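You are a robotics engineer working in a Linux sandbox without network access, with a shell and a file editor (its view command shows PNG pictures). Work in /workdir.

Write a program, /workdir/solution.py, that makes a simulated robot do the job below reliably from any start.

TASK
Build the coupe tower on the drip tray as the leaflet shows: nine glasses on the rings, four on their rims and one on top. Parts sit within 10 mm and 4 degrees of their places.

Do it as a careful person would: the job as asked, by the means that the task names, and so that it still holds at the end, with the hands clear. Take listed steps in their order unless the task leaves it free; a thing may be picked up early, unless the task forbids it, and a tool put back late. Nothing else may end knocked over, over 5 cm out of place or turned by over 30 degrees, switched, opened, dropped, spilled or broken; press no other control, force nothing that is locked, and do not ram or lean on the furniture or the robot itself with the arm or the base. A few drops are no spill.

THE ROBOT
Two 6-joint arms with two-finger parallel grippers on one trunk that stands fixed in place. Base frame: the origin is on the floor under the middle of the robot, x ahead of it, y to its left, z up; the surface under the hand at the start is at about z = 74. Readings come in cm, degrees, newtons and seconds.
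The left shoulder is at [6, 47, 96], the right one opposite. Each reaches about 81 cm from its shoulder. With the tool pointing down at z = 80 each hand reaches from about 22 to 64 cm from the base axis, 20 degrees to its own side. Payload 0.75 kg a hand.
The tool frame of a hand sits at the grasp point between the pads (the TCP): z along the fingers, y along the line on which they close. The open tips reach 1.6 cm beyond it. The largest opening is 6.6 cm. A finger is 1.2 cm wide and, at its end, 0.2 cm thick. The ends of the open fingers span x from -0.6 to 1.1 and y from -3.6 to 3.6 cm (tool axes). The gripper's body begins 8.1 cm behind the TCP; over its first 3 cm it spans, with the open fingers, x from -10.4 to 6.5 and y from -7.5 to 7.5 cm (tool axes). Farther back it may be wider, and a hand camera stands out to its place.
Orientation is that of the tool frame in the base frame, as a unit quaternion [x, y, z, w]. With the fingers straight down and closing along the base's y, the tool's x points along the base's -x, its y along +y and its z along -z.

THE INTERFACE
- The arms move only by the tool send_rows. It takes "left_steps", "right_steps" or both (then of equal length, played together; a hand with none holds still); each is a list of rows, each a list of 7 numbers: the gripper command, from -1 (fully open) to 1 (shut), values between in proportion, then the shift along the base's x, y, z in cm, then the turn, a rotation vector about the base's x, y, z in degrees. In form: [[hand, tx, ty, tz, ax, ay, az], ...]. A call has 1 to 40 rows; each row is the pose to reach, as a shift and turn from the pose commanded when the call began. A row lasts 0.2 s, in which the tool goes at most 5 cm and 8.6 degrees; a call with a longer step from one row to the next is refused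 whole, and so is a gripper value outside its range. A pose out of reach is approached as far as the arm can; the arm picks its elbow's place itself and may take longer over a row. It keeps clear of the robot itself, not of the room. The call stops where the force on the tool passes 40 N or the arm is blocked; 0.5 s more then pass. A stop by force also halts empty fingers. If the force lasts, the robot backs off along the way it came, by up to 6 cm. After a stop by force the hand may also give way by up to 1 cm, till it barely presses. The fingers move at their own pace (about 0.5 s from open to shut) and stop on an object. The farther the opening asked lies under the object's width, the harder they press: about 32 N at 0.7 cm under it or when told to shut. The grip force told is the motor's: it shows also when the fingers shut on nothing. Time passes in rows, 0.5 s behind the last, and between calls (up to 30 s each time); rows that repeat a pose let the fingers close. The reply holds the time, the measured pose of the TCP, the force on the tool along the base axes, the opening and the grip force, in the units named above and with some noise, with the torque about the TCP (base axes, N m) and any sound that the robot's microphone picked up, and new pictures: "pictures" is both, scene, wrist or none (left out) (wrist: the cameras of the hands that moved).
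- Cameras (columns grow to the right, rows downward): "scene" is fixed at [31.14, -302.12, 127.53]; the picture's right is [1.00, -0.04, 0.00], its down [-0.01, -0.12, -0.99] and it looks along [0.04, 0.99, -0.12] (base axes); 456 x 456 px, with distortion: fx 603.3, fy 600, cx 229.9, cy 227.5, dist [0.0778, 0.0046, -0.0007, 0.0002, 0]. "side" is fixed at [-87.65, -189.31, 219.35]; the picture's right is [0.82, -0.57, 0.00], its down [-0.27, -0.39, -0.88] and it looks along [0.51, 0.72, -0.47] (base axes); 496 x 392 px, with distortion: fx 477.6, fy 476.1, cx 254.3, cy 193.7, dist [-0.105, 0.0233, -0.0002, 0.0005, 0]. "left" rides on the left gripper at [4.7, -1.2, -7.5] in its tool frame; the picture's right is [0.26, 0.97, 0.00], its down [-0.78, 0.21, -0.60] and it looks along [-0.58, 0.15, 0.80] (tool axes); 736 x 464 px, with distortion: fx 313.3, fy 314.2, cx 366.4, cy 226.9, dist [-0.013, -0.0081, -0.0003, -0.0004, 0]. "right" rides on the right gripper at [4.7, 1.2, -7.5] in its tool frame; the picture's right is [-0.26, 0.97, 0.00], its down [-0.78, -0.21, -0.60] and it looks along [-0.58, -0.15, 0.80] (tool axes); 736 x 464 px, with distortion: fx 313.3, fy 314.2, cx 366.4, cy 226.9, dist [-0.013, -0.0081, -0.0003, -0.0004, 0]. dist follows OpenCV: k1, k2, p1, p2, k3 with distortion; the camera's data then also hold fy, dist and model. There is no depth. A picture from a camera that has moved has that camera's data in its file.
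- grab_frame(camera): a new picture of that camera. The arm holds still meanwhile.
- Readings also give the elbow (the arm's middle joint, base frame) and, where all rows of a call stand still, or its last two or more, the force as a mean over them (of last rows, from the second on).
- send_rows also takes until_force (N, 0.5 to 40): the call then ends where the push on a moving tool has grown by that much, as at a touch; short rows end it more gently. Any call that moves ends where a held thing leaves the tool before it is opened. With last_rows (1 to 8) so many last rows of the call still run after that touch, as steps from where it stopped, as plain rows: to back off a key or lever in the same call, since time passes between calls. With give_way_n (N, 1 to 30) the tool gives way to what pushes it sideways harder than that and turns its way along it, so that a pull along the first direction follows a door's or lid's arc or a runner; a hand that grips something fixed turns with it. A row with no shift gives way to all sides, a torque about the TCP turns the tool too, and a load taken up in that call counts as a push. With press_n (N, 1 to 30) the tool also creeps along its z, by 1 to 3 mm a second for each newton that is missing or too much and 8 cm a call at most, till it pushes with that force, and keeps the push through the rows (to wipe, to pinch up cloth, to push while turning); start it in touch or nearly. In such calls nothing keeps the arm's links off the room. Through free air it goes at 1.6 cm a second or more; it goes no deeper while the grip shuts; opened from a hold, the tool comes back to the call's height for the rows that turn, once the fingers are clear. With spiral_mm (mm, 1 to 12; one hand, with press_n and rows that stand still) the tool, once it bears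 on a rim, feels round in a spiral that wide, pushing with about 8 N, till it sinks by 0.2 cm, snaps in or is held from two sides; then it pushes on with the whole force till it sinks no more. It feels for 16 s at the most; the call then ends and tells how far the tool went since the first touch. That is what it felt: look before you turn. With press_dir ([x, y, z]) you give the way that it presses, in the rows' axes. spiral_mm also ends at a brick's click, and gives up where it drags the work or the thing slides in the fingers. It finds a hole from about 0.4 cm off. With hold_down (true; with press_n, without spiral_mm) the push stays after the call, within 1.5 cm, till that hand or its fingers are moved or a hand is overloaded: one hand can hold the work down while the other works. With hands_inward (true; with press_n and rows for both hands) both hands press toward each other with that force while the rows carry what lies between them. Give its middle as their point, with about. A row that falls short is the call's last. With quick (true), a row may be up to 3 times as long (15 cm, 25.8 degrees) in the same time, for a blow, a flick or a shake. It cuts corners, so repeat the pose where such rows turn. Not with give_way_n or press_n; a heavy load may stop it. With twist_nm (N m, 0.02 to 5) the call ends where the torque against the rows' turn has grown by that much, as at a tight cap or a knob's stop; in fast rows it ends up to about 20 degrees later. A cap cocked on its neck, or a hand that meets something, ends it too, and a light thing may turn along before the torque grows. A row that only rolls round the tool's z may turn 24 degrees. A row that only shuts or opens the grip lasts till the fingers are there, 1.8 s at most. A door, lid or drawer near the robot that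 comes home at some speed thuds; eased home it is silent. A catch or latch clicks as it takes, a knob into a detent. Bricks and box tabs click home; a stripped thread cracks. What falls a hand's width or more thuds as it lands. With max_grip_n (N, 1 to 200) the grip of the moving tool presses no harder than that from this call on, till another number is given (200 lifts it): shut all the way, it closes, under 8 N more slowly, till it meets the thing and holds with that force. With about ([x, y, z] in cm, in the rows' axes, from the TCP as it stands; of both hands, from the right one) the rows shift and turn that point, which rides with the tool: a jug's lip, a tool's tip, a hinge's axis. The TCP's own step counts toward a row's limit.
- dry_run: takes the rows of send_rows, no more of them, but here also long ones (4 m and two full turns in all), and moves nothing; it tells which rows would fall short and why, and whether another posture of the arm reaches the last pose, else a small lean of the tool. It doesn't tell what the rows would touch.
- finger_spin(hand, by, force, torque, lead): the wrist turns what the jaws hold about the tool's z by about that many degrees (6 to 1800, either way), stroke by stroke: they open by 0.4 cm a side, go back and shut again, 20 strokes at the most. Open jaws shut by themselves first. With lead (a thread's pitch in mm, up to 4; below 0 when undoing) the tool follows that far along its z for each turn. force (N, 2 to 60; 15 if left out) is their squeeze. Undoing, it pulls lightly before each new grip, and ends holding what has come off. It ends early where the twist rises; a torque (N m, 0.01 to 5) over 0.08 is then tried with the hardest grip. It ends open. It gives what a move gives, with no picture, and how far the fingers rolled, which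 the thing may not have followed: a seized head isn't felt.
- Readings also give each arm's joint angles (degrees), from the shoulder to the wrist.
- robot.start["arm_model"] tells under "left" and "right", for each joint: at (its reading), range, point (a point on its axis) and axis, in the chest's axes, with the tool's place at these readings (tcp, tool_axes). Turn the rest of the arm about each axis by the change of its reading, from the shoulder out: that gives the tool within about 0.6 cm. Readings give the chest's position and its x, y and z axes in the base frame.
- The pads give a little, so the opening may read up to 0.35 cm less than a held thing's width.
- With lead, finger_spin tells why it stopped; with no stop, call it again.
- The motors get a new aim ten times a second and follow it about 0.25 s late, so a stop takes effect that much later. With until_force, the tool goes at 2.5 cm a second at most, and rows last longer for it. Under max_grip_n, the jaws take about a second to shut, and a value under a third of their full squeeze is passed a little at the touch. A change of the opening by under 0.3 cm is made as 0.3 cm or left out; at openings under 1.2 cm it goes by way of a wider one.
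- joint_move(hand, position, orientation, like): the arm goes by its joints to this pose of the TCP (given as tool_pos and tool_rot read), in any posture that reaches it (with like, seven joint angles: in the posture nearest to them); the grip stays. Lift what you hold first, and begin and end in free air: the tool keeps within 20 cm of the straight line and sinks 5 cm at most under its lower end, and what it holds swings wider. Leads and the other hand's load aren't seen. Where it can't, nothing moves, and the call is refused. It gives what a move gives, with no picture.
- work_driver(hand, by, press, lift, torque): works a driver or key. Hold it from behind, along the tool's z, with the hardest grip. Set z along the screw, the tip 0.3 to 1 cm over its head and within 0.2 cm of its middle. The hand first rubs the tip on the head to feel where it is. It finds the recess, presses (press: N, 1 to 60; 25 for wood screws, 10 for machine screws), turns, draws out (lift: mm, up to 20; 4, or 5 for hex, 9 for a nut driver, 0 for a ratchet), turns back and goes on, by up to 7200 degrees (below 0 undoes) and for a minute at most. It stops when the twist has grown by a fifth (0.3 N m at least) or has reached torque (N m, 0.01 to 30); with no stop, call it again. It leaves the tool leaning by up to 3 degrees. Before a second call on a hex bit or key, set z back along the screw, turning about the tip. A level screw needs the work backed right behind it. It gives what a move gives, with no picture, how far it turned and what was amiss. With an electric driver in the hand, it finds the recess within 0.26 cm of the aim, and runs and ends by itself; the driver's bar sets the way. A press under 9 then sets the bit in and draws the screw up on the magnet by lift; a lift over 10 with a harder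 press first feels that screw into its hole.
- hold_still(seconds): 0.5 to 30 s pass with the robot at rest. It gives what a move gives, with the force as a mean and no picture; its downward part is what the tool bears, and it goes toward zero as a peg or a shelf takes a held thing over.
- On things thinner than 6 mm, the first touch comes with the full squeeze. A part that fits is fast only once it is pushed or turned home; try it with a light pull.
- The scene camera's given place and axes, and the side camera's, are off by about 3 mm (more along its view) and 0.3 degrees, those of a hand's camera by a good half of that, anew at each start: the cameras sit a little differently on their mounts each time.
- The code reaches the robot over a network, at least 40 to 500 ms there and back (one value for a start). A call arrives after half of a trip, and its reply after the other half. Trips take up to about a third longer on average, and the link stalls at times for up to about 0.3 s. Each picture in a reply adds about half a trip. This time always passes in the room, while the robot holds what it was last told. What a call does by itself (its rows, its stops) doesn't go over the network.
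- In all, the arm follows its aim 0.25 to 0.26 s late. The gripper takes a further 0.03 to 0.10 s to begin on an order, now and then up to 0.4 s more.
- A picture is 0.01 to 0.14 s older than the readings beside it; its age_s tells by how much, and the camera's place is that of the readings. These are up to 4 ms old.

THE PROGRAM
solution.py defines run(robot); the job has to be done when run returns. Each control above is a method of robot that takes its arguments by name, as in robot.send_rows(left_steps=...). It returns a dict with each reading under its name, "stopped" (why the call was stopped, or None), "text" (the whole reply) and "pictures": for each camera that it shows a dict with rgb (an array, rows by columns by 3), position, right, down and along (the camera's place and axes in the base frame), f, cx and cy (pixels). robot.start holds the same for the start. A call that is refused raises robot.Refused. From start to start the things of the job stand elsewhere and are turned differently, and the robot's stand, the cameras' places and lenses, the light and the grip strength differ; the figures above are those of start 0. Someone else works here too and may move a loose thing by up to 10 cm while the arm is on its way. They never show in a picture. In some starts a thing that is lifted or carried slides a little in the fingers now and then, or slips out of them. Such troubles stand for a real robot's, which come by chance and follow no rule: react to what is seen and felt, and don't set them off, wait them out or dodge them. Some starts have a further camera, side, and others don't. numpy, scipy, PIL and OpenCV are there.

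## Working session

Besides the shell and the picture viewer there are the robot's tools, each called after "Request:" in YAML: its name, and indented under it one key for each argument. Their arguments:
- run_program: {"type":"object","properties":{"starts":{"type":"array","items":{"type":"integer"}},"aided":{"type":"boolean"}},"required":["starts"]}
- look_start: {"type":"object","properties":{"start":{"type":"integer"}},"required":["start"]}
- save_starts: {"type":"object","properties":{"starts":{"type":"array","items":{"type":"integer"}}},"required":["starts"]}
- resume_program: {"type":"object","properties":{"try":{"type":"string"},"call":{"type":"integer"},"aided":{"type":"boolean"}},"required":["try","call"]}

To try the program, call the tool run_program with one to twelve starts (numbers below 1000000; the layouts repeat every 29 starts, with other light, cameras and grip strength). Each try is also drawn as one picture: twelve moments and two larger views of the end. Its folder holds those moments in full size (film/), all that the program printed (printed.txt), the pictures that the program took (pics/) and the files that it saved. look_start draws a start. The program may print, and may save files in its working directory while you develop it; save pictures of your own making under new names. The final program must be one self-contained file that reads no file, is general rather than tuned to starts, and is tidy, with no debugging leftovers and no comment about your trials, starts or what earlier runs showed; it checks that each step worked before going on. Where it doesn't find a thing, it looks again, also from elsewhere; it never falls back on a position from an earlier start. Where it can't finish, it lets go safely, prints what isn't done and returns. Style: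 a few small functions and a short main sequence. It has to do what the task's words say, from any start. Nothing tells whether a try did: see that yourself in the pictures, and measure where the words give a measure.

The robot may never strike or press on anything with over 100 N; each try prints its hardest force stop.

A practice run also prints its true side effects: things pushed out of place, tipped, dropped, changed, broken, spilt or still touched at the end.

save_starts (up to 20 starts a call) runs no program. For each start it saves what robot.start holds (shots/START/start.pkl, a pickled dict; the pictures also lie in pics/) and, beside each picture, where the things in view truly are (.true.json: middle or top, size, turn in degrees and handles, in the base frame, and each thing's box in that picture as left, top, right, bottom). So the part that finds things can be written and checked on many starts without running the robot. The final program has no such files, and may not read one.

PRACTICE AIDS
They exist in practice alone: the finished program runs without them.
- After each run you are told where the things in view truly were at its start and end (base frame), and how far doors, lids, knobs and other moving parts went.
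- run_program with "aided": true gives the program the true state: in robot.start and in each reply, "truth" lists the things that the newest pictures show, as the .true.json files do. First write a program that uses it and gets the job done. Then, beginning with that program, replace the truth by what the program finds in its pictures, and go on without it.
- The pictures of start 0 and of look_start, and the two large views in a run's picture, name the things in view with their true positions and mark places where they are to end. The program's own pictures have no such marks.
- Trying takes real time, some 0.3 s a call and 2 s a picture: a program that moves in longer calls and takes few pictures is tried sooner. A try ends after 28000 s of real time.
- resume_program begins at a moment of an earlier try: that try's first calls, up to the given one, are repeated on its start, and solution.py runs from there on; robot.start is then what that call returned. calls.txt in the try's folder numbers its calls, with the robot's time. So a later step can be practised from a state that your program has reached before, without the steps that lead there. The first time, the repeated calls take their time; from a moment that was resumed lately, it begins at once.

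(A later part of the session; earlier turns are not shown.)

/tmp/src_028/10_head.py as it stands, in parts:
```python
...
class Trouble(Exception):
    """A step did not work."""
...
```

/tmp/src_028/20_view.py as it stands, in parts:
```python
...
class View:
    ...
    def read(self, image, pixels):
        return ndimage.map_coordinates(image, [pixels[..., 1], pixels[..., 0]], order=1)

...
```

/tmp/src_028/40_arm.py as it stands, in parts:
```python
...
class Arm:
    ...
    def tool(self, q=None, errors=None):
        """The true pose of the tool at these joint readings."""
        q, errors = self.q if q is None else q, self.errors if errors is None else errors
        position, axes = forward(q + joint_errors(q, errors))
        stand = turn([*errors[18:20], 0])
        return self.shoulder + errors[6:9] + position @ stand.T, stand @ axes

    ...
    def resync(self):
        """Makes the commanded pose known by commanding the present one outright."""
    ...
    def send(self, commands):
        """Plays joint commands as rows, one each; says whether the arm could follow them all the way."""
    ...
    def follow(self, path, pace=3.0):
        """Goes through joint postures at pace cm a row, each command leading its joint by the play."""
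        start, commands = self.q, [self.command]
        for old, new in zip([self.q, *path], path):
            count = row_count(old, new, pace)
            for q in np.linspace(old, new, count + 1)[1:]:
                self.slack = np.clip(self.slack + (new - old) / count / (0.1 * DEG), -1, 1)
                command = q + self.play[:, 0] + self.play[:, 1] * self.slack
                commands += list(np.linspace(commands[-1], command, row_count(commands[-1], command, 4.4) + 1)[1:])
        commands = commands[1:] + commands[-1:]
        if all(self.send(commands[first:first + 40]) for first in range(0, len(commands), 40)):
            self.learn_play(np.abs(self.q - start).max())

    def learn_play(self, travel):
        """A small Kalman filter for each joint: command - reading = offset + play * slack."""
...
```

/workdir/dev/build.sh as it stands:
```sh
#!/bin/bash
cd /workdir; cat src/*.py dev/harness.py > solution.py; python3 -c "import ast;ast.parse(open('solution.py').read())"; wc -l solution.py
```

```bash
cd /workdir; python3 - <<'E'
p='src/40_arm.py'; s=open(p).read()
old="""        if all(self.send(commands[first:first + 40]) for first in range(0, len(commands), 40)):
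            self.learn_play(np.abs(self.q - start).max())
"""
new="""        if not all(self.send(commands[first:first + 40]) for first in range(0, len(commands), 40)):
            return
        if self.holds and self.tool()[0][2] > self.tool(path[-1])[0][2] + 1.2:
            self.resync()
            raise Trouble('the coupe has come down on something')
        self.learn_play(np.abs(self.q - start).max())
"""
assert old in s
open(p,'w').write(s.replace(old,new))
E
cat dev/harness.py; (cd dev; seq 0 28 | xargs -P 2 -n 1 python3 mock.py > /tmp/mock_all.txt; python3 msum.py /tmp/mock_all.txt)
```

```text
# ---- dev harness
import pickle, time
LOG = []
def note(kind, **k):
    LOG.append(dict(kind=kind, **k))
class Spy:
    def __init__(s, robot):
        s._r = robot; s.start = robot.start; s.Refused = robot.Refused; s.n = 0; s.truth = {}; s.clock = 0
    def __getattr__(s, name):
        f = getattr(s._r, name)
        def call(**k):
            r = f(**k); s.n += 1; s.last = r; s.clock = r.get('clock', s.clock)
            return r
        return call
_look, _follow, _fingers = Arm.look, Arm.follow, Arm.fingers
def _caller():
    import sys
    f = sys._getframe(2); out = []
    while f and len(out) < 3:
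        out.append(f.f_code.co_name); f = f.f_back
    return out
def look(s):
    v = _look(s); r = s.robot.last; pic = dict(r['pictures'][s.name])
    pic['rgb'] = cv2.imencode('.png', pic['rgb'])[1]
    v.index = len(LOG)
    note('look', arm=s.name, n=s.robot.n, pic=pic, q=v.q, camera=(v.position, v.axes), tool=v.tool, width=s.width, truth=r.get('truth'), errors=s.errors.copy(), mount=s.mount, shoulder=s.shoulder, by=_caller(), clock=s.robot.clock)
    return v
def follow(s, path, *a, **k):
    q0 = s.q; play = s.play.copy(); c0 = s.command
    try:
        return _follow(s, path, *a, **k)
    finally:
        note('move', arm=s.name, n=s.robot.n, q0=q0, c0=c0, path=np.array(path), q=s.q, command=s.command, slack=s.slack, play=play, err=s.tool()[0] - s.tool(path[-1])[0], tool=s.tool(), width=s.width, text=s.robot.last['text'], stopped=s.robot.last['stopped'], by=_caller(), clock=s.robot.clock)
def fingers(s, *a, **k):
    try:
        return _fingers(s, *a, **k)
    finally:
        note('fingers', arm=s.name, n=s.robot.n, q=s.q, tool=s.tool(), width=s.width, text=s.robot.last['text'], by=_caller(), clock=s.robot.clock)
Arm.look, Arm.follow, Arm.fingers = look, follow, fingers
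_run = run
def run(robot):
    t = time.process_time()
    try:
        _run(Spy(robot))
    finally:
        score(robot)
        note('end', cpu=time.process_time() - t, start={k: v for k, v in robot.start.items() if k != 'pictures'})
        pickle.dump(LOG, open('log.pkl', 'wb'))
_find_tray, _plan, _measure, _inspect, _survey = find_tray, plan, measure_grip, inspect, survey
def find_tray(*a):
    i = len(LOG); t = _find_tray(*a); note('tray', tray=t)
    if len(LOG) - i > 3: print('tray looks', (len(LOG) - i) // 2)
    return t
def plan(arms, table, step):
    m = _plan(arms, table, step)
    note('plan', step=step, arm=m.arm.name, rim=m.rim, yaw=m.spin[2], spin=m.spin, rights=m.lies, detour=m.is_detour, grip=(m.grip.offset, m.grip.axes), cost=m.cost, place=m.place, nudge=m.is_nudge)
    if m.is_detour: print('shifts' if m.grip.by_stem else 'rights' if m.lies else 'fetches', m.arm.name, m.rim.round(1), (m.spin / DEG).round(), 'lean', round(np.arcsin(-m.grip.axes[0, 2]) / DEG), 'cost', round(m.cost), 'call', m.arm.robot.n)
    if m.is_nudge: print('nudge', step, (m.rim - m.place).round(2))
    return m
def measure_grip(move, is_new=False):
    old = move.grip; i = len(LOG)
    try:
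        _measure(move, is_new)
    finally:
        new = move.grip
        note('held', look=i, old=(old.offset, old.axes), grip=(new.offset, new.axes), found=new is not old)
        foot = lambda g: g.axes.T @ (-UP * HEIGHT - g.offset)
        if new is old and new.shows_rim(move.arm): print('unseen in hand, call', move.arm.robot.n)
        elif not is_new and length(foot(new) - foot(old)) > 0.3: print('slid', move.arm.robot.n, (foot(new) - foot(old)).round(2))
def inspect(arm, table, last):
    r = _inspect(arm, table, last)
    note('inspect', step=last, ok=r, tower={s: v.__dict__ for s, v in table.tower.items()})
    return r
def survey(arms, table, **k):
    i = len(LOG)
    try:
        return _survey(arms, table, **k)
    finally:
        note('survey', spare=[r.__dict__ for r in table.spare]); print('survey', sum(l['kind'] == 'look' for l in LOG[i:]), 'views', len(table.spare), 'spare', *[('lying', r.middle.round(1).tolist(), round(float(r.traced), 2)) for r in table.spare if r.lies])

def score(robot):
    T = robot.grab_frame(camera='scene').get('truth')
    if not T: return
    trays = [t for l in LOG if l['kind'] == 'look' and l['truth'] for t in l['truth'] if t['name'] == 'drip tray']
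    C = [t for t in T if t['name'] == 'coupe']; note('final', truth=T)
    if not trays or not C: return
    c = np.array(trays[-1]['centre'][:2] + [74.45]); R = about_z((trays[-1]['yaw'] + 90) * DEG)
    P = np.array([c + R @ [r * 7.7, k * 7.7, l * 8.9 + 4.45] for r, k, l in STEPS])
    e = length(P[:, None] - np.array([t['centre'] for t in C])).min(1)
    print('SCORE', len(C), 'worst', e.max().round(2), 'tilt', max(t['tilt'] for t in C), 'tray', trays[-1]['centre'])
1 [] {}
0 ['3r-30:12+2', '11l-37:18+2'] {'body': (2.9, 'pick_up', 3), 'gleaf': (2.3, 'carry', 3)}
2 ['5r-37:8+2'] {}
3 [] {}
4 [] {}
5 ['7l12:9+1'] {}
7 [] {}
6 ['2r-37:10+2', '13l-37:35+5'] {'leaf': (2.4, 'pick_up', 13), 'joint': (3.9, 'carry', 13)}
8 [] {}
9 [] {}
10 [] {}
11 ['11l-37:18+2'] {}
12 ['4l12:10+1'] {}
13 [] {}
14 [] {}
15 [] {}
16 [] {'tip': (1.3, 'pick_up', 5)}
17 [] {}
18 [] {}
19 [] {}
20 [] {}
21 [] {}
22 ['0l-37:9+6'] {'joint': (4.8, 'carry', 0), 'gleaf': (0.0, 'carry', 0)}
23 [] {}
24 [] {}
25 [] {'joint': (5.2, 'sim', 0)}
26 [] {}
27 [] {}
28 ['6r-37:6+2'] {}
```

```bash
cd /workdir; cp -r src /tmp/src_031; dev/build.sh; cat dev/e13.py >> solution.py
```

```text
1185 solution.py
```

Request:
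run_program:
  starts: [132,133,134,135]
  aided: true

```text
start 132: the program ran to its end; ended at 1677 s after 1181 calls; force stops 0; side effects: none; picture: runs/031_start132/film.png
truly, at the start (base frame, cm): coupe middle [24.3, 15.9, 78.4], turned 96.0 degrees; coupe middle [38.1, 15.2, 78.4], turned 91.0 degrees; coupe middle [51.3, 25.0, 78.4], turned -118.0 degrees; coupe middle [48.3, 35.5, 78.4], turned 89.0 degrees; coupe middle [36.5, 24.4, 78.4], turned 89.0 degrees; coupe middle [62.5, 30.8, 78.4], turned -175.0 degrees; coupe middle [28.8, 35.3, 78.4], turned -82.0 degrees; coupe middle [23.3, -22.4, 78.4], turned 103.0 degrees; coupe middle [36.1, -21.7, 78.4], turned -99.0 degrees; coupe middle [52.2, -30.8, 78.4], turned -62.0 degrees; coupe middle [31.5, -38.1, 78.4], turned 6.0 degrees; coupe middle [41.3, -31.7, 78.4], turned 90.0 degrees; coupe middle [54.3, -46.0, 78.4], turned -152.0 degrees; coupe middle [36.5, -48.5, 78.4], turned 177.0 degrees; drip tray middle [38.5, -3.0, 74.8], turned -90.0 degrees; tower leaflet middle [66.9, -3.0, 87.3], turned -90.0 degrees
truly, at the end (base frame, cm): coupe middle [38.6, -2.9, 78.9], turned 12.0 degrees; coupe middle [46.5, 4.8, 78.9], turned 68.0 degrees; coupe middle [30.6, -2.9, 78.9], turned -126.0 degrees; coupe middle [34.7, 1.1, 87.8], turned 53.0 degrees; coupe middle [38.7, 4.8, 78.9], turned 71.0 degrees; coupe middle [30.5, 4.7, 78.9], turned -110.0 degrees; coupe middle [42.6, 1.0, 87.8], turned -157.0 degrees; coupe middle [38.6, -3.1, 96.7], turned 107.0 degrees; coupe middle [46.4, -3.0, 78.9], turned -49.0 degrees; coupe middle [46.4, -10.7, 78.9], turned -93.0 degrees; coupe middle [38.3, -11.0, 78.9], turned 44.0 degrees; coupe middle [34.4, -7.0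, 87.8], turned 108.0 degrees; coupe middle [30.7, -11.1, 78.9], turned -167.0 degrees; coupe middle [42.4, -7.1, 87.8], turned -109.0 degrees; absinthe glass middle [36.2, -57.5, 79.0], turned 90.0 degrees; absinthe glass middle [26.7, -57.5, 79.0], turned 90.0 degrees
survey 12 views 14 spare
DROP step 2 tool at [-15.1 -15.9  17.3]
Trying again: test drop.
   truth call 177 [([24.4, -12.4, 77.3], 85)]
survey 12 views 12 spare ('lying', [27.1, -9.7, 77.7], 0.25)
rights right [27.1 -9.7 77.7] [ 4. 85. 54.] lean -44 cost 4 call 203
Trying again: a coupe is not where it was.
survey 12 views 12 spare ('lying', [24.7, -8.2, 77.7], 0.17)
shifts right [24.7 -8.2 77.7] [104.  85. 111.] lean -90 cost 24 call 248
   truth call 278 [([26.6, -23.8, 77.3], 85)]
survey 12 views 12 spare ('lying', [25.3, -26.8, 77.7], 0.39)
slid 361 [ 0.37 -0.05  0.07]
DROP step 5 tool at [  1.8 -25.4  16.7]
Trying again: test drop.
   truth call 432 [([23.3, -20.7, 77.3], 85), ([35.9, -26.1, 77.3], 85)]
survey 12 views 9 spare ('lying', [34.6, -22.6, 77.7], 0.48) ('lying', [22.0, -24.1, 77.7], 0.29)
shifts right [ 22.  -24.1  77.7] [-136.   85. -115.] lean -68 cost 12 call 458
   truth call 487 [([44.7, -39.9, 77.3], 85), ([35.9, -26.1, 77.3], 85)]
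survey 12 views 9 spare ('lying', [34.6, -22.9, 77.7], 0.27) ('lying', [45.7, -43.0, 77.7], 0.24)
slid 634 [-0.08  0.21  0.29]
slid 729 [-0.44 -0.25  0.02]
slid 731 [ 0.31 -0.1   0.09]
nudge 11 [ 0.39  0.32 -0.05]
survey 12 views 2 spare ('lying', [34.6, -22.6, 77.7], 0.54) ('lying', [45.7, -43.0, 77.7], 0.51)
shifts right [ 34.6 -22.6  77.7] [136.  85. 136.] lean -90 cost 0 call 798
   truth call 827 [([44.7, -39.9, 77.3], 85), ([32.0, -27.7, 77.3], 85)]
survey 12 views 2 spare ('lying', [45.7, -43.0, 77.7], 0.5) ('lying', [32.5, -31.6, 77.7], 0.41)
survey 12 views 2 spare ('lying', [45.7, -43.0, 77.7], 0.51) ('lying', [32.5, -31.6, 77.7], 0.39)
rights right [ 32.5 -31.6  77.7] [-108.   85.   37.] lean 44 cost 3 call 880
   truth call 920 [([44.7, -39.9, 77.3], 85)]
survey 12 views 2 spare ('lying', [45.7, -43.0, 77.7], 0.25)
survey 12 views 1 spare ('lying', [45.7, -43.0, 77.7], 0.5)
shifts right [ 45.7 -43.   77.7] [-112.   85. -105.] lean -90 cost 0 call 1006
   truth call 1033 [([37.1, -32.0, 77.3], 85)]
survey 12 views 1 spare ('lying', [38.2, -35.5, 77.7], 0.51)
survey 12 views 1 spare ('lying', [37.9, -35.5, 77.7], 0.51)
rights right [ 37.9 -35.5  77.7] [-108.   85.   55.] lean 44 cost 3 call 1086
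   truth call 1123 []
survey 12 views 1 spare
The tower stands.
SCORE 14 worst 0.41 tilt 0 tray [38.5, -3.0, 74.8]

start 133: the program ran to its end; ended at 1185 s after 964 calls; force stops 0; side effects: none; picture: runs/031_start133/film.png
truly, at the start (base frame, cm): coupe middle [30.2, 20.9, 78.4], turned -75.0 degrees; coupe middle [40.4, 20.4, 78.4], turned 83.0 degrees; coupe middle [45.9, 41.4, 78.4], turned 169.0 degrees; coupe middle [26.5, 30.8, 78.4], turned 92.0 degrees; coupe middle [48.8, 30.8, 78.4], turned -91.0 degrees; coupe middle [59.5, 33.7, 78.4], turned -119.0 degrees; coupe middle [27.6, 40.4, 78.4], turned -2.0 degrees; coupe middle [23.6, -16.0, 78.4], turned 92.0 degrees; coupe middle [36.3, -17.2, 78.4], turned 91.0 degrees; coupe middle [46.6, -17.3, 78.4], turned 91.0 degrees; coupe middle [28.4, -28.9, 78.4], turned -105.0 degrees; coupe middle [41.3, -26.7, 78.4], turned 90.0 degrees; coupe middle [63.3, -29.5, 78.4], turned -42.0 degrees; coupe middle [46.8, -39.9, 78.4], turned 48.0 degrees; drip tray middle [38.5, 2.0, 74.8], turned -90.0 degrees; tower leaflet middle [65.6, 0.0, 87.3], turned -85.0 degrees
truly, at the end (base frame, cm): coupe middle [46.3, 10.0, 78.9], turned -86.0 degrees; coupe middle [46.4, 2.1, 78.9], turned 27.0 degrees; coupe middle [34.6, 5.9, 87.8], turned 134.0 degrees; coupe middle [38.6, 9.8, 78.9], turned 65.0 degrees; coupe middle [38.4, 2.1, 96.7], turned -79.0 degrees; coupe middle [30.5, 9.8, 78.9], turned -74.0 degrees; coupe middle [42.5, 6.0, 87.8], turned -68.0 degrees; coupe middle [46.5, -5.9, 78.9], turned 161.0 degrees; coupe middle [34.5, -2.0, 87.8], turned -86.0 degrees; coupe middle [38.7, 1.9, 78.9], turned 141.0 degrees; coupe middle [30.7, -5.8, 78.9], turned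 -87.0 degrees; coupe middle [30.8, 2.1, 78.9], turned 132.0 degrees; coupe middle [38.5, -5.8, 78.9], turned -114.0 degrees; coupe middle [42.6, -1.8, 87.8], turned 98.0 degrees; absinthe glass middle [36.2, -52.5, 79.0], turned 90.0 degrees; absinthe glass middle [26.7, -52.5, 79.0], turned 90.0 degrees
survey 12 views 14 spare
DROP step 0 tool at [ 3.5  1.1 11.4]
Trying again: test drop.
   truth call 108 []
survey 12 views 13 spare
nudge 0 [-1.2   1.28 -0.02]
DROP step 4 tool at [ 7.9 26.3 12.5]
Trying again: test drop.
   truth call 291 [([40.0, 29.0, 77.3], 85)]
survey 12 views 10 spare ('lying', [36.7, 32.2, 77.7], 0.39)
DROP step 5 tool at [ -4.6 -16.5  12.6]
Trying again: test drop.
   truth call 381 [([40.0, 29.0, 77.3], 85), ([29.3, -16.0, 77.3], 85)]
survey 12 views 9 spare ('lying', [25.6, -14.3, 77.7], 0.52) ('lying', [36.7, 32.2, 77.7], 0.36)
survey 12 views 2 spare ('lying', [25.6, -14.3, 77.7], 0.44) ('lying', [36.7, 32.2, 77.7], 0.38)
shifts right [ 25.6 -14.3  77.7] [172.  85. 165.] lean -90 cost 0 call 661
   truth call 690 [([40.0, 29.0, 77.3], 85), ([36.9, -26.9, 77.3], 85)]
survey 12 views 2 spare ('lying', [36.1, -29.6, 77.7], 0.41) ('lying', [36.7, 32.2, 77.7], 0.39)
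survey 12 views 2 spare ('lying', [36.1, -29.6, 77.7], 0.41) ('lying', [36.7, 32.2, 77.7], 0.38)
rights right [ 36.1 -29.6  77.7] [-112.   85.   44.] lean 44 cost 3 call 743
   truth call 782 [([40.0, 29.0, 77.3], 85)]
survey 12 views 2 spare ('lying', [36.7, 32.5, 77.7], 0.18)
survey 12 views 1 spare ('lying', [36.7, 32.2, 77.7], 0.4)
rights left [36.7 32.2 77.7] [152.  85.  30.] lean 44 cost 6 call 868
   truth call 906 []
survey 12 views 1 spare
The tower stands.
SCORE 14 worst 0.36 tilt 0 tray [38.5, 2.0, 74.8]

start 134: the program ran to its end; ended at 1816 s after 1300 calls; force stops 0; side effects: none; picture: runs/031_start134/film.png
truly, at the start (base frame, cm): coupe middle [24.5, 16.3, 78.4], turned 87.0 degrees; coupe middle [34.2, 16.3, 78.4], turned -89.0 degrees; coupe middle [45.9, 15.6, 78.4], turned 83.0 degrees; coupe middle [23.9, 28.4, 78.4], turned 89.0 degrees; coupe middle [49.0, 35.5, 78.4], turned 163.0 degrees; coupe middle [58.7, 24.1, 78.4], turned 77.0 degrees; coupe middle [37.9, 32.4, 78.4], turned 72.0 degrees; coupe middle [24.5, -22.0, 78.4], turned 89.0 degrees; coupe middle [35.8, -21.5, 78.4], turned 79.0 degrees; coupe middle [47.0, -28.0, 78.4], turned 9.0 degrees; coupe middle [33.7, -33.3, 78.4], turned -84.0 degrees; coupe middle [50.6, -44.4, 78.4], turned 156.0 degrees; coupe middle [57.8, -33.3, 78.4], turned 106.0 degrees; coupe middle [36.3, -46.2, 78.4], turned -104.0 degrees; drip tray middle [38.5, -3.0, 74.8], turned -90.0 degrees; tower leaflet middle [64.7, -5.3, 87.3], turned -95.0 degrees
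truly, at the end (base frame, cm): coupe middle [46.6, 4.9, 78.9], turned -52.0 degrees; coupe middle [38.8, -3.1, 78.9], turned -110.0 degrees; coupe middle [34.7, 1.1, 87.8], turned 85.0 degrees; coupe middle [30.6, -3.0, 78.9], turned 25.0 degrees; coupe middle [42.7, 1.1, 87.8], turned 116.0 degrees; coupe middle [38.5, 4.7, 78.9], turned 110.0 degrees; coupe middle [30.6, 4.9, 78.9], turned 41.0 degrees; coupe middle [46.4, -11.0, 78.9], turned 142.0 degrees; coupe middle [46.7, -3.5, 78.9], turned 106.0 degrees; coupe middle [38.5, -10.9, 78.9], turned 30.0 degrees; coupe middle [30.5, -10.8, 78.9], turned -51.0 degrees; coupe middle [38.5, -3.1, 96.7], turned -2.0 degrees; coupe middle [42.5, -7.0, 87.8], turned 69.0 degrees; coupe middle [34.6, -7.0, 87.8], turned -50.0 degrees; absinthe glass middle [36.2, -57.5, 79.0], turned 90.0 degrees; absinthe glass middle [26.7, -57.5, 79.0], turned 90.0 degrees
tray looks 2
survey 12 views 14 spare
DROP step 1 tool at [ 1.6 10.7 20.3]
Trying again: test drop.
   truth call 147 [([28.7, 0.4, 77.8], 85)]
survey 36 views 13 spare ('lying', [27.6, -5.5, 77.7], 0.12)
shifts left [27.6 -5.5 77.7] [-84.  85. -84.] lean -90 cost 11 call 223
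   truth call 252 [([46.8, 20.5, 77.2], 86)]
survey 12 views 13 spare ('lying', [41.1, 20.9, 77.7], 0.4)
Trying again: a coupe is not where it was.
survey 12 views 13 spare ('lying', [41.1, 20.6, 77.7], 0.15)
DROP step 3 tool at [-2.1 23.3 14.6]
Trying again: test drop.
survey 12 views 11 spare ('lying', [41.1, 20.9, 77.7], 0.15)
slid 466 [ 0.19 -0.35  0.46]
nudge 6 [ 0.39 -0.23  0.08]
unseen in hand, call 662
slid 666 [0.4  0.05 0.03]
survey 12 views 3 spare ('lying', [41.1, 20.6, 77.7], 0.32)
rights left [41.1 20.6 77.7] [160.  85. -23.] lean 44 cost 3 call 766
   truth call 803 []
survey 12 views 3 spare
DROP step 12 tool at [-8.4 -9.1 21.2]
Trying again: test drop.
   truth call 892 [([29.7, -27.9, 77.3], 85)]
survey 12 views 2 spare ('lying', [29.1, -33.7, 77.7], 0.58)
survey 12 views 1 spare ('lying', [29.1, -33.7, 77.7], 0.58)
rights right [ 29.1 -33.7  77.7] [-80.  85.  86.] lean 44 cost 3 call 978
   truth call 1015 []
survey 12 views 1 spare
Trying again: the right arm stopped: stopped in row 6 (right hand): the held thing left the tool; the commanded pose is now the measured one.
   truth call 1072 [([40.3, -35.6, 77.3], 85)]
survey 12 views 1 spare ('lying', [40.8, -40.6, 77.7], 0.21)
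survey 12 views 1 spare ('lying', [41.1, -40.6, 77.7], 0.46)
shifts right [ 41.1 -40.6  77.7] [-60.  85. -60.] lean -90 cost 0 call 1125
   truth call 1152 [([38.7, -32.3, 77.3], 85)]
survey 12 views 1 spare ('lying', [35.7, -37.6, 77.7], 0.44)
survey 12 views 1 spare ('lying', [35.7, -37.6, 77.7], 0.5)
rights right [ 35.7 -37.6  77.7] [-112.   85.   52.] lean 44 cost 2 call 1205
   truth call 1242 []
survey 12 views 1 spare
The tower stands.
SCORE 14 worst 0.71 tilt 0 tray [38.5, -3.0, 74.8]

start 135: the program ran to its end; ended at 1722 s after 1307 calls; force stops 0; side effects: coupe was dropped, not set down; coupe was dropped, not set down; coupe was dropped, not set down; picture: runs/031_start135/film.png
truly, at the start (base frame, cm): coupe middle [36.4, 26.0, 78.4], turned 85.0 degrees; coupe middle [47.3, 26.0, 78.4], turned 87.0 degrees; coupe middle [56.5, 26.5, 78.4], turned 90.0 degrees; coupe middle [41.3, 36.6, 78.4], turned 91.0 degrees; coupe middle [51.2, 35.9, 78.4], turned 91.0 degrees; coupe middle [66.1, 36.8, 78.4], turned 96.0 degrees; coupe middle [46.5, 46.5, 78.4], turned 93.0 degrees; coupe middle [58.8, -36.5, 78.4], turned 179.0 degrees; coupe middle [41.0, -12.7, 78.4], turned 92.0 degrees; coupe middle [56.0, -11.9, 78.4], turned 79.0 degrees; coupe middle [36.9, -23.1, 78.4], turned 105.0 degrees; coupe middle [49.9, -23.2, 78.4], turned 68.0 degrees; coupe middle [63.4, -26.6, 78.4], turned 97.0 degrees; coupe middle [41.1, -37.0, 78.4], turned -136.0 degrees; drip tray middle [48.5, 7.0, 74.8], turned -90.0 degrees
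truly, at the end (base frame, cm): coupe middle [52.3, 11.1, 87.8], turned 12.0 degrees; coupe middle [56.6, 6.9, 78.9], turned 5.0 degrees; coupe middle [56.5, 15.0, 78.9], turned 55.0 degrees; coupe middle [48.5, 15.1, 78.9], turned 49.0 degrees; coupe middle [44.4, 11.0, 87.8], turned -138.0 degrees; coupe middle [48.7, 6.8, 96.7], turned 12.0 degrees; coupe middle [40.7, 15.0, 78.9], turned 34.0 degrees; coupe middle [52.2, 3.0, 87.8], turned -119.0 degrees; coupe middle [48.4, -0.8, 78.9], turned 150.0 degrees; coupe middle [56.2, -1.0, 78.9], turned 129.0 degrees; coupe middle [40.5, 7.0, 78.9], turned -170.0 degrees; coupe middle [40.5, -0.8, 78.9], turned 114.0 degrees; coupe middle [48.6, 6.7, 78.9], turned 148.0 degrees; coupe middle [44.6, 2.9, 87.8], turned -11.0 degrees; absinthe glass middle [36.7, -47.5, 79.0], turned 90.0 degrees; absinthe glass middle [46.2, -47.5, 79.0], turned 90.0 degrees
survey 12 views 14 spare
DROP step 0 tool at [15.2 32.2 19.7]
Trying again: test drop.
   truth call 111 [([65.3, 47.3, 77.3], 85)]
survey 12 views 14 spare ('lying', [65.2, 51.8, 77.7], 0.21)
DROP step 1 tool at [-13.9  16.   20.6]
Trying again: test drop.
   truth call 200 [([32.1, 18.9, 77.3], 85), ([65.3, 47.3, 77.3], 85)]
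survey 36 views 13 spare ('lying', [65.2, 51.8, 77.7], 0.26) ('lying', [29.5, 15.8, 77.7], 0.23)
DROP step 4 tool at [-2.8 16.2 20.4]
Trying again: test drop.
   truth call 403 [([32.1, 18.9, 77.3], 85), ([41.3, 19.4, 77.5], 82), ([65.3, 47.3, 77.3], 85)]
survey 36 views 10 spare ('lying', [29.5, 15.8, 77.7], 0.26) ('lying', [65.2, 51.8, 77.7], 0.24) ('lying', [38.5, 16.7, 77.7], 0.12)
shifts left [38.5 16.7 77.7] [-128.   85. -135.] lean -68 cost 28 call 479
   truth call 508 [([32.1, 18.9, 77.3], 85), ([56.9, 30.0, 77.3], 85), ([65.3, 47.3, 77.3], 85)]
survey 36 views 10 spare ('lying', [29.5, 15.8, 77.7], 0.24) ('lying', [55.0, 34.1, 77.7], 0.22) ('lying', [65.5, 51.8, 77.7], 0.09)
slid 740 [0.4  0.01 0.07]
survey 36 views 5 spare ('lying', [55.0, 34.1, 77.7], 0.41) ('lying', [65.2, 51.8, 77.7], 0.27) ('lying', [29.5, 15.8, 77.7], 0.26)
rights left [29.5 15.8 77.7] [-124.   85.   73.] lean 44 cost 7 call 826
   truth call 863 [([56.9, 30.0, 77.3], 85), ([65.3, 47.3, 77.3], 85)]
survey 12 views 5 spare ('lying', [54.7, 34.1, 77.7], 0.42) ('lying', [65.2, 51.8, 77.7], 0.24)
survey 12 views 3 spare ('lying', [55.0, 34.1, 77.7], 0.38) ('lying', [65.2, 51.8, 77.7], 0.23)
rights left [55.  34.1 77.7] [116.  85. -50.] lean 44 cost 2 call 978
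   truth call 1015 [([65.3, 47.3, 77.3], 85)]
survey 12 views 3 spare ('lying', [65.2, 51.8, 77.7], 0.25)
survey 12 views 1 spare ('lying', [65.2, 51.8, 77.7], 0.24)
shifts left [65.2 51.8 77.7] [96. 85. 75.] lean -90 cost 11 call 1132
   truth call 1159 [([38.4, 35.9, 77.3], 85)]
survey 12 views 1 spare ('lying', [37.0, 40.7, 77.7], 0.43)
survey 12 views 1 spare ('lying', [36.7, 40.4, 77.7], 0.44)
rights left [36.7 40.4 77.7] [112.  85. -54.] lean 44 cost 2 call 1212
   truth call 1249 []
survey 12 views 1 spare
The tower stands.
SCORE 14 worst 0.42 tilt 0 tray [48.5, 7.0, 74.8]
```

```bash
cd /workdir; cat src/*.py > solution.py; wc -l solution.py; awk 'length>120' solution.py | wc -l; python3 -c "import ast;ast.parse(open('solution.py').read())"; python3 -m pyflakes solution.py 2>&1 | head; grep -n -i "truth\|pickle\|open(\|note(\|debug\|trial" solution.py; diff -r src /tmp/src_031 && echo same; md5sum solution.py; cat dev/t35.py
```

```text
1094 solution.py
0
python3.13: No module named pyflakes
same
6d9da2d6e982b72823ea068f8eb1862a  solution.py
import sys,numpy as np
P=np.array([[r*7.7,c*7.7,78.9] for r in(-1,0,1) for c in(-1,0,1)]+[[r*3.85,c*3.85,87.8] for r in(-1,1) for c in(-1,1)]+[[0,0,96.7]])
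Z={'a':78.9,'b':87.8,'c':96.7}
for line in sys.stdin:
    head,rest=line.split(':'); s,x,y=head.split()
    C=np.array([[float(t.split()[0]),float(t.split()[1]),Z[t.split()[2]]] for t in rest.split(';')])
    D=np.linalg.norm((P+[float(x),float(y),0])[:,None]-C,axis=2)
    print(s,len(C),len(set(D.argmin(1))),'worst mm %.1f'%(10*D.min(1).max()))
```

```bash
cd /workdir; cat src/20_view.py src/30_rims.py
```

```text
# ---------------------------------------------------------------- pictures

# One finger as cuts across it (tool frame, pad at y = 0): z, least and greatest x, thickness.
FINGER_CUTS = [(1.8, -0.4, 0.72, 0.3), (-3.0, -1.6, 1.85, 2.0), (-3.6, -1.8, 2.2, 3.0),
               (-4.6, -1.9, 2.4, 3.2), (-6.6, -1.7, 1.8, 3.2)]
FINGER = np.array([[[x, y, z] for x in (low, high) for y in (0, thick)] for z, low, high, thick in FINGER_CUTS])


def colours(rgb):
    """How golden each pixel is, how rosy, and how much it is a thin streak of the picture's brightest light."""
    red, green, blue = np.moveaxis(rgb, -1, 0) / np.percentile(rgb[..., 1], 99.95) + 0.04
    yellow, pink = np.log(green / blue), np.log(red * blue / green ** 2)
    bright = np.clip((green - 0.74) / 0.25, 0, 1)
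    return (np.tanh((yellow - np.median(yellow[:200])) / 0.35), np.clip((pink - np.median(pink[:200])) / 0.12, 0, 1),
            cv2.morphologyEx(bright, cv2.MORPH_TOPHAT, np.ones((9, 9))))


class View:
    """A hand camera's picture, with the calibrated pose from which it was taken."""

    def __init__(self, picture, q, camera, tool, opening):
        self.q, self.tool = q, tool
        self.position, self.axes = camera
        self.focal = np.array([picture['f'], picture.get('fy', picture['f'])])
        self.middle = np.array([picture['cx'], picture['cy']])
        self.lens = picture.get('dist', np.zeros(5))
        rgb = cv2.GaussianBlur(np.asarray(picture['rgb'], np.float32), (0, 0), 0.7)
        self.grey = rgb.mean(2)
        self.gold, self.rosy, self.glint = colours(rgb)
        self.free = np.zeros(self.grey.shape, np.float32)
        self.free[2:-2, 2:-2] = 1
        for side in (1, -1):
            cuts = self.pixels(tool[0] + ((FINGER + [0, opening / 2, 0]) * [1, side, 1]) @ tool[1].T)
            for pair in zip(cuts, cuts[1:]):
                cv2.fillConvexPoly(self.free, cv2.convexHull(np.vstack(pair).astype(np.int32)), 0)

    def pixels(self, points):
        """Where points of the room are in the picture."""
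        local = (points - self.position) @ self.axes
        x, y = np.moveaxis(local[..., :2] / np.maximum(local[..., 2:], 0.05), -1, 0)
        k1, k2, p1, p2, k3 = self.lens
        r2 = np.minimum(x * x + y * y, 2.5)
        gain = 1 + r2 * (k1 + r2 * (k2 + r2 * k3))
        flat = np.stack([x * gain + 2 * p1 * x * y + p2 * r2 + 2 * p2 * np.minimum(x * x, r2),
                         y * gain + 2 * p2 * x * y + p1 * r2 + 2 * p1 * np.minimum(y * y, r2)], -1)
        return np.clip(flat, -30, 30) * self.focal + self.middle

    def normals(self, points, along):
        """The picture's directions across a curve that runs through points."""
        return unit(self.pixels(points + 0.01 * along) - self.pixels(points))[:, ::-1] * [1, -1]

    def read(self, image, pixels):
        return ndimage.map_coordinates(image, [pixels[..., 1], pixels[..., 0]], order=1)

    def sees(self, pixels):
        """Which pixels lie in the picture and clear of the fingers."""
        return self.read(self.free, pixels) > 0.99

    def plan(self, image, corner, size, cell):
        """The picture laid out on a level plane (rows along x), and where that is in view."""
        grid = np.moveaxis(np.mgrid[:size[0], :size[1], :1][..., 0], 0, -1)
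        pixels = self.pixels(corner + grid * cell)
        return self.read(image, pixels), self.sees(pixels)


def circle(count):
    angles = np.arange(count) * 2 * np.pi / count
    return np.stack([np.cos(angles), np.sin(angles), 0 * angles], -1)


def ridges(image, narrow, wide):
    return cv2.GaussianBlur(image, (0, 0), narrow) - cv2.GaussianBlur(image, (0, 0), wide)


def mean_along(image, cells):
    """For each pixel, the image's mean over a figure about it, given as offsets in rows and columns."""
    cells = np.rint(cells).astype(int)[:, :2]
    half = np.abs(cells).max()
    pattern = np.zeros((2 * half + 1,) * 2, np.float32)
    pattern[tuple((cells + half).T)] = 1
    return cv2.filter2D(np.float32(image), -1, pattern / pattern.sum(), borderType=cv2.BORDER_CONSTANT)


def trace_line(view, image, points, along, half_width, reach):
    """Looks across a predicted curve for a bright line that is half_width pixels wide a side.

    Returns the line's pixels, the curve's normals, the line's contrast and which points are in view.
    """
    pixels, normals = view.pixels(points), view.normals(points, along)
    shifts = np.arange(-reach, reach + 0.01, 0.5)

    def at(across):
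        return pixels[:, None] + normals[:, None] * (shifts + across[:, None])[..., None]

    inner, outer = np.maximum(half_width - 1.2, 0), half_width + 1.8
    steps = np.array([view.read(image, at(s * inner)) - view.read(image, at(s * outer)) for s in (1, -1)])
    free = view.sees(at(outer)) & view.sees(at(-outer))
    score = np.where(free, steps.mean(0), 0)
    rows, best = np.arange(len(points)), np.clip(score.argmax(1), 1, len(shifts) - 2)
    before, peak, after = (score[rows, best + k] for k in (-1, 0, 1))
    found = shifts[best] + 0.25 * (after - before) / np.maximum(2 * peak - before - after, 1e-6)
    is_peak = (peak >= np.maximum(before, after)) & free[rows, best - 1] & free[rows, best + 1]
    contrast = np.where(is_peak, steps.min(0)[rows, best], 0)
    return pixels + normals * np.clip(found, -reach, reach)[:, None], normals, contrast, free[:, len(shifts) // 2]


def fit_curve(view, shape, pixels, normals, start, mean, spread, tolerance):
    """Robust fit of shape(parameters) to traced pixels under a Gaussian prior.

    Returns the parameters, each pixel's miss and the information that the pixels give.
    """
    def misses(x):
        return ((view.pixels(shape(x)) - pixels) * normals).sum(1)

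    x = np.array(start, float)
    for _ in range(5):
        miss = misses(x)
        slopes = np.stack([(misses(x + 1e-4 * e) - miss) / 1e-4 for e in np.eye(len(x))], 1)
        weights = 1 / (tolerance ** 2 + miss ** 2) ** 2 * tolerance ** 2
        information = slopes.T @ (slopes * weights[:, None])
        x -= np.linalg.solve(information + np.diag(spread ** -2.0),
                             slopes.T @ (weights * miss) + (x - mean) / spread ** 2)
    return x, misses(x), information


# ---------------------------------------------------------------- the tray

RING_MIDDLES = np.array([[i, j, 0.0] for i in (-1, 0, 1) for j in (-1, 0, 1)]) * RING_PITCH


def search_tray(view, around, span):
    """The likeliest place, turn and seeming size of the nine rings within span of a point."""
    cell, half = 0.2, 60
    size = int(2 * span / cell) + 2 * half + 1
    corner = np.array([*(around[:2] - span - half * cell), MAT_Z])
    plan, seen = view.plan(view.grey, corner, (size, size), cell)
    lines = np.clip(ridges(np.log(plan + 15), 0.8, 2.5), -0.1, 0.1) * ndimage.binary_erosion(seen, iterations=4)
    lines = cv2.GaussianBlur(np.float32(lines), (0, 0), 1.0)
    rings = (RING_MIDDLES[:, None] + RING_RADIUS * circle(100)).reshape(-1, 3)
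    best = (-np.inf, None)
    for yaw, scale in product(np.arange(-45, 45, 2.5) * DEG, (0.94, 0.97, 1.0, 1.03, 1.06)):
        score = mean_along(lines, rings @ about_z(yaw).T * scale / cell)[half:-half, half:-half]
        if score.max() > best[0]:
            where = np.array([*np.unravel_index(score.argmax(), score.shape), -half]) + half
            best = (score.max(), (corner + where * cell, about_z(yaw), scale))
    return best[1]


def fit_tray(view, middle, axes, scale=1.0, reaches=(9, 6, 4, 2.5, 2)):
    """The tray's pose as this view has it: middle, axes, information and each ring's traced share."""
    count = 48
    outward = np.tile(circle(count), (9, 1))
    rings = np.repeat(RING_MIDDLES, count, 0) + RING_RADIUS * outward
    middle = view.position + (middle - view.position) / scale
    image, x = np.log(view.grey + 15), np.zeros(6)
    spread = np.array([2, 2, 2, 0.06, 0.06, 0.1])

    def placed(x, points):
        return middle + x[:3] + points @ (turn(x[3:]) @ axes).T

    for reach in reaches:
        pixels, normals, contrast, _ = trace_line(view, image, placed(x, rings), np.cross(UP, outward) @ axes.T,
                                                  np.full(len(rings), 1.2), reach)
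        good = contrast > 0.12
        x, miss, information = fit_curve(view, lambda x: placed(x, rings[good]), pixels[good], normals[good],
                                         x, 0, spread, max(0.4, reach / 4))
    good[good] = np.abs(miss) < 0.7
    return middle + x[:3], turn(x[3:]) @ axes, information, good.reshape(9, count).mean(1)


# ---------------------------------------------------------------- the coupes' rims

# How far a rim may be from where it is thought to be: shifts along its own axes, tilts about the first two.
STANDING = np.array([1, 1, 0.4, 0.5 * DEG, 0.5 * DEG])
LOOSE = np.array([1, 1, 1, 5 * DEG, 5 * DEG])
SLID = np.array([1.2, 0.4, 1.2, 5 * DEG, 14 * DEG])
HELD_FAST = np.array([0.15, 0.1, 0.15, 0.8 * DEG, 0.8 * DEG])

# The axes of a coupe that lies, and points of a coupe's outline from the middle of its rim.
ON_ITS_SIDE = about_y(85 * DEG)
BAND_POINTS = circle(20) * BAND_RADIUS - UP * BAND_DROP
IN_GLASS = np.array([[0, 2, -1.2], [0, -2, -1.2], [0, 0, -2.4], [0, 0, -4.5], [0, 0, -6.5], [0, 0, -8.6]])
BESIDE_GLASS = np.array([[0, y, z] for y in (2, -2) for z in (2, -5.5, -7)])


class Rim:
    """A rim as fitted in one view: its middle, its axes, and how much of it was seen."""

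    def __init__(self, middle, axes, in_view, traced):
        self.middle, self.axes, self.in_view, self.traced = middle, axes, in_view, traced
        self.found = in_view > 0.35 and traced > 0.5 * in_view
        self.foot = middle - HEIGHT * axes[:, 2]
        self.tilt = np.arccos(min(axes[2, 2], 1))
        self.lies = self.tilt > 45 * DEG
        self.tipping = np.array([direction(axes[:, 2]), self.tilt, 0]) * self.lies


def fit_rim(view, middle, axes=np.eye(3), spread=STANDING, start=np.zeros(5), reaches=(7, 4, 3, 2)):
    """Fits the gold band near a pose, looking first as many pixels aside as the first reach."""
    outward, x = circle(120), start
    cuts = outward[:, None] * BAND_CUT[:, :1] + UP * BAND_CUT[:, 1:]
    along, rows = np.cross(UP, outward) @ axes.T, np.arange(len(cuts))
    image = np.minimum(view.gold + view.glint, 1)
    slop = max(0.7, 0.055 * view.focal[0] / length(middle - view.position))

    def posed(x, points):
        return middle + (x[:3] + points @ turn([*x[3:], 0]).T) @ axes.T

    for reach in reaches:
        across = (view.pixels(posed(x, cuts)) * view.normals(posed(x, cuts[:, 2]), along)[:, None]).sum(2)
        band = (cuts[rows, across.argmin(1)] + cuts[rows, across.argmax(1)]) / 2
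        pixels, normals, contrast, free = trace_line(view, image, posed(x, band), along,
                                                     np.minimum(np.ptp(across, axis=1) / 2, 12), reach)
        good = contrast > 0.1
        x, miss, _ = fit_curve(view, lambda x: posed(x, band[good]), pixels[good], normals[good],
                               x, 0, 0.3 * spread, max(slop, reach / 3))
    traced = (np.abs(miss) < 1.7 * slop).sum() / len(band)
    return Rim(middle + axes @ x[:3], axes @ turn([*x[3:], 0]), free.mean(), traced)


def best_rim(view, middle, axes=np.eye(3), spread=STANDING):
    """Tries poses all over the spread and fits the rim from the likeliest of them."""
    band = circle(48) * BAND_RADIUS - UP * BAND_DROP
    image = np.clip(ridges(np.minimum(view.gold + view.glint, 1), 2.5, 12), -0.25, 0.25) * view.free
    chance, poses = np.random.default_rng(0), np.zeros((1, 5))
    for width in (0.6, 0.2, 0.07):
        poses = np.repeat(poses, 3000 // len(poses), 0)
        poses += chance.normal(size=poses.shape) * spread * width
        tilted = band @ np.swapaxes(turn(np.c_[poses[:, 3:], 0 * poses[:, 0]]), 1, 2)
        scores = view.read(image, view.pixels(middle + (poses[:, None, :3] + tilted) @ axes.T)).mean(1)
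        poses = poses[np.argsort(0.002 * ((poses / spread) ** 2).sum(1) - scores)[:30]]
    rims = [fit_rim(view, middle, axes, spread, start) for start in (np.zeros(5), poses[0])]
    return max(rims, key=lambda rim: rim.traced)


def search_standing(view):
    """The rims of the coupes that stand on the table under the camera and ahead of it."""
    cell, size, z = 0.15, (400, 400), TABLE_Z + HEIGHT
    corner = np.array([view.position[0] - 20, view.position[1] - 30, z - BAND_DROP])
    plan, seen = view.plan(view.gold, corner, size, cell)
    seen = ndimage.binary_erosion(seen, iterations=2)
    lines = np.clip(ridges(np.float32(plan), 0.8, 3.0), -0.12, 0.12) * seen
    total, share = (mean_along(image, circle(300) * BAND_RADIUS / cell) for image in (lines, seen))
    score = cv2.GaussianBlur(total / np.maximum(share, 0.5), (0, 0), 1.0)
    peaks = np.argwhere((score == ndimage.maximum_filter(score, 21)) & (score > 0.025))
    rims = [fit_rim(view, np.r_[corner[:2] + peak * cell, z], spread=STANDING * [1, 1, 2, 1, 1], reaches=(5, 3, 2))
            for peak in peaks]
    return [rim for rim in rims if rim.traced > max(0.42, 0.6 * rim.in_view) and abs(rim.middle[2] - z) < 0.9]


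def guess_lying(views, around):
    """Where coupes may lie on their side, by gold band and rosy glass in all views together: score, middle, axes."""
    cell, size, headings = 0.3, (220, 380), about_z(np.arange(0, 360, 4) * DEG)
    corner = np.array([around[0] - 30, around[1] - 57, TABLE_Z + BOWL_RADIUS])

    def match(images, points):
        """The images' mean at these points of a coupe, for each of its headings and places."""
        total = 0
        for point in points @ ON_ITS_SIDE.T:
            origin = corner + UP * point[2]
            plans, seen = zip(*(view.plan(image, origin, size, cell) for view, image in zip(views, images)))
            level = np.float32(np.sum(np.multiply(plans, seen), 0) / np.maximum(np.sum(seen, 0), 2))
            shifts = np.rint(headings @ point / cell).astype(int)[:, :2]
            total += np.array([np.roll(level, -shift, (0, 1)) for shift in shifts])
        return np.maximum(total, 0) / len(points)

    gold, rosy = [np.clip(4 * ridges(view.gold, 2.5, 10), -1, 1) for view in views], [view.rosy for view in views]
    band, glass = match(gold, BAND_POINTS), np.maximum(match(rosy, IN_GLASS) - match(rosy, BESIDE_GLASS), 0)
    scores = (band > 0.22) * band * glass ** 2
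    best = scores.max(0)
    return [(best[i, j], corner + [i * cell, j * cell, 0], headings[scores[:, i, j].argmax()] @ ON_ITS_SIDE)
            for i, j in np.argwhere((best == ndimage.maximum_filter(best, 31)) & (best > 0.02))]


def search_lying(views, around):
    """The rims of the coupes that lie on their side. A faint guess counts if two views show its band."""
    def is_traced(middle, axes):
        showing = [view for view in views if view.sees(view.pixels(middle[None]))]
        return sum(best_rim(view, middle, axes, LOOSE).traced > 0.55 for view in showing) >= 2

    return [Rim(middle, axes, 1, score) for score, middle, axes in guess_lying(views, around)
            if score > 0.14 or is_traced(middle, axes)]
```

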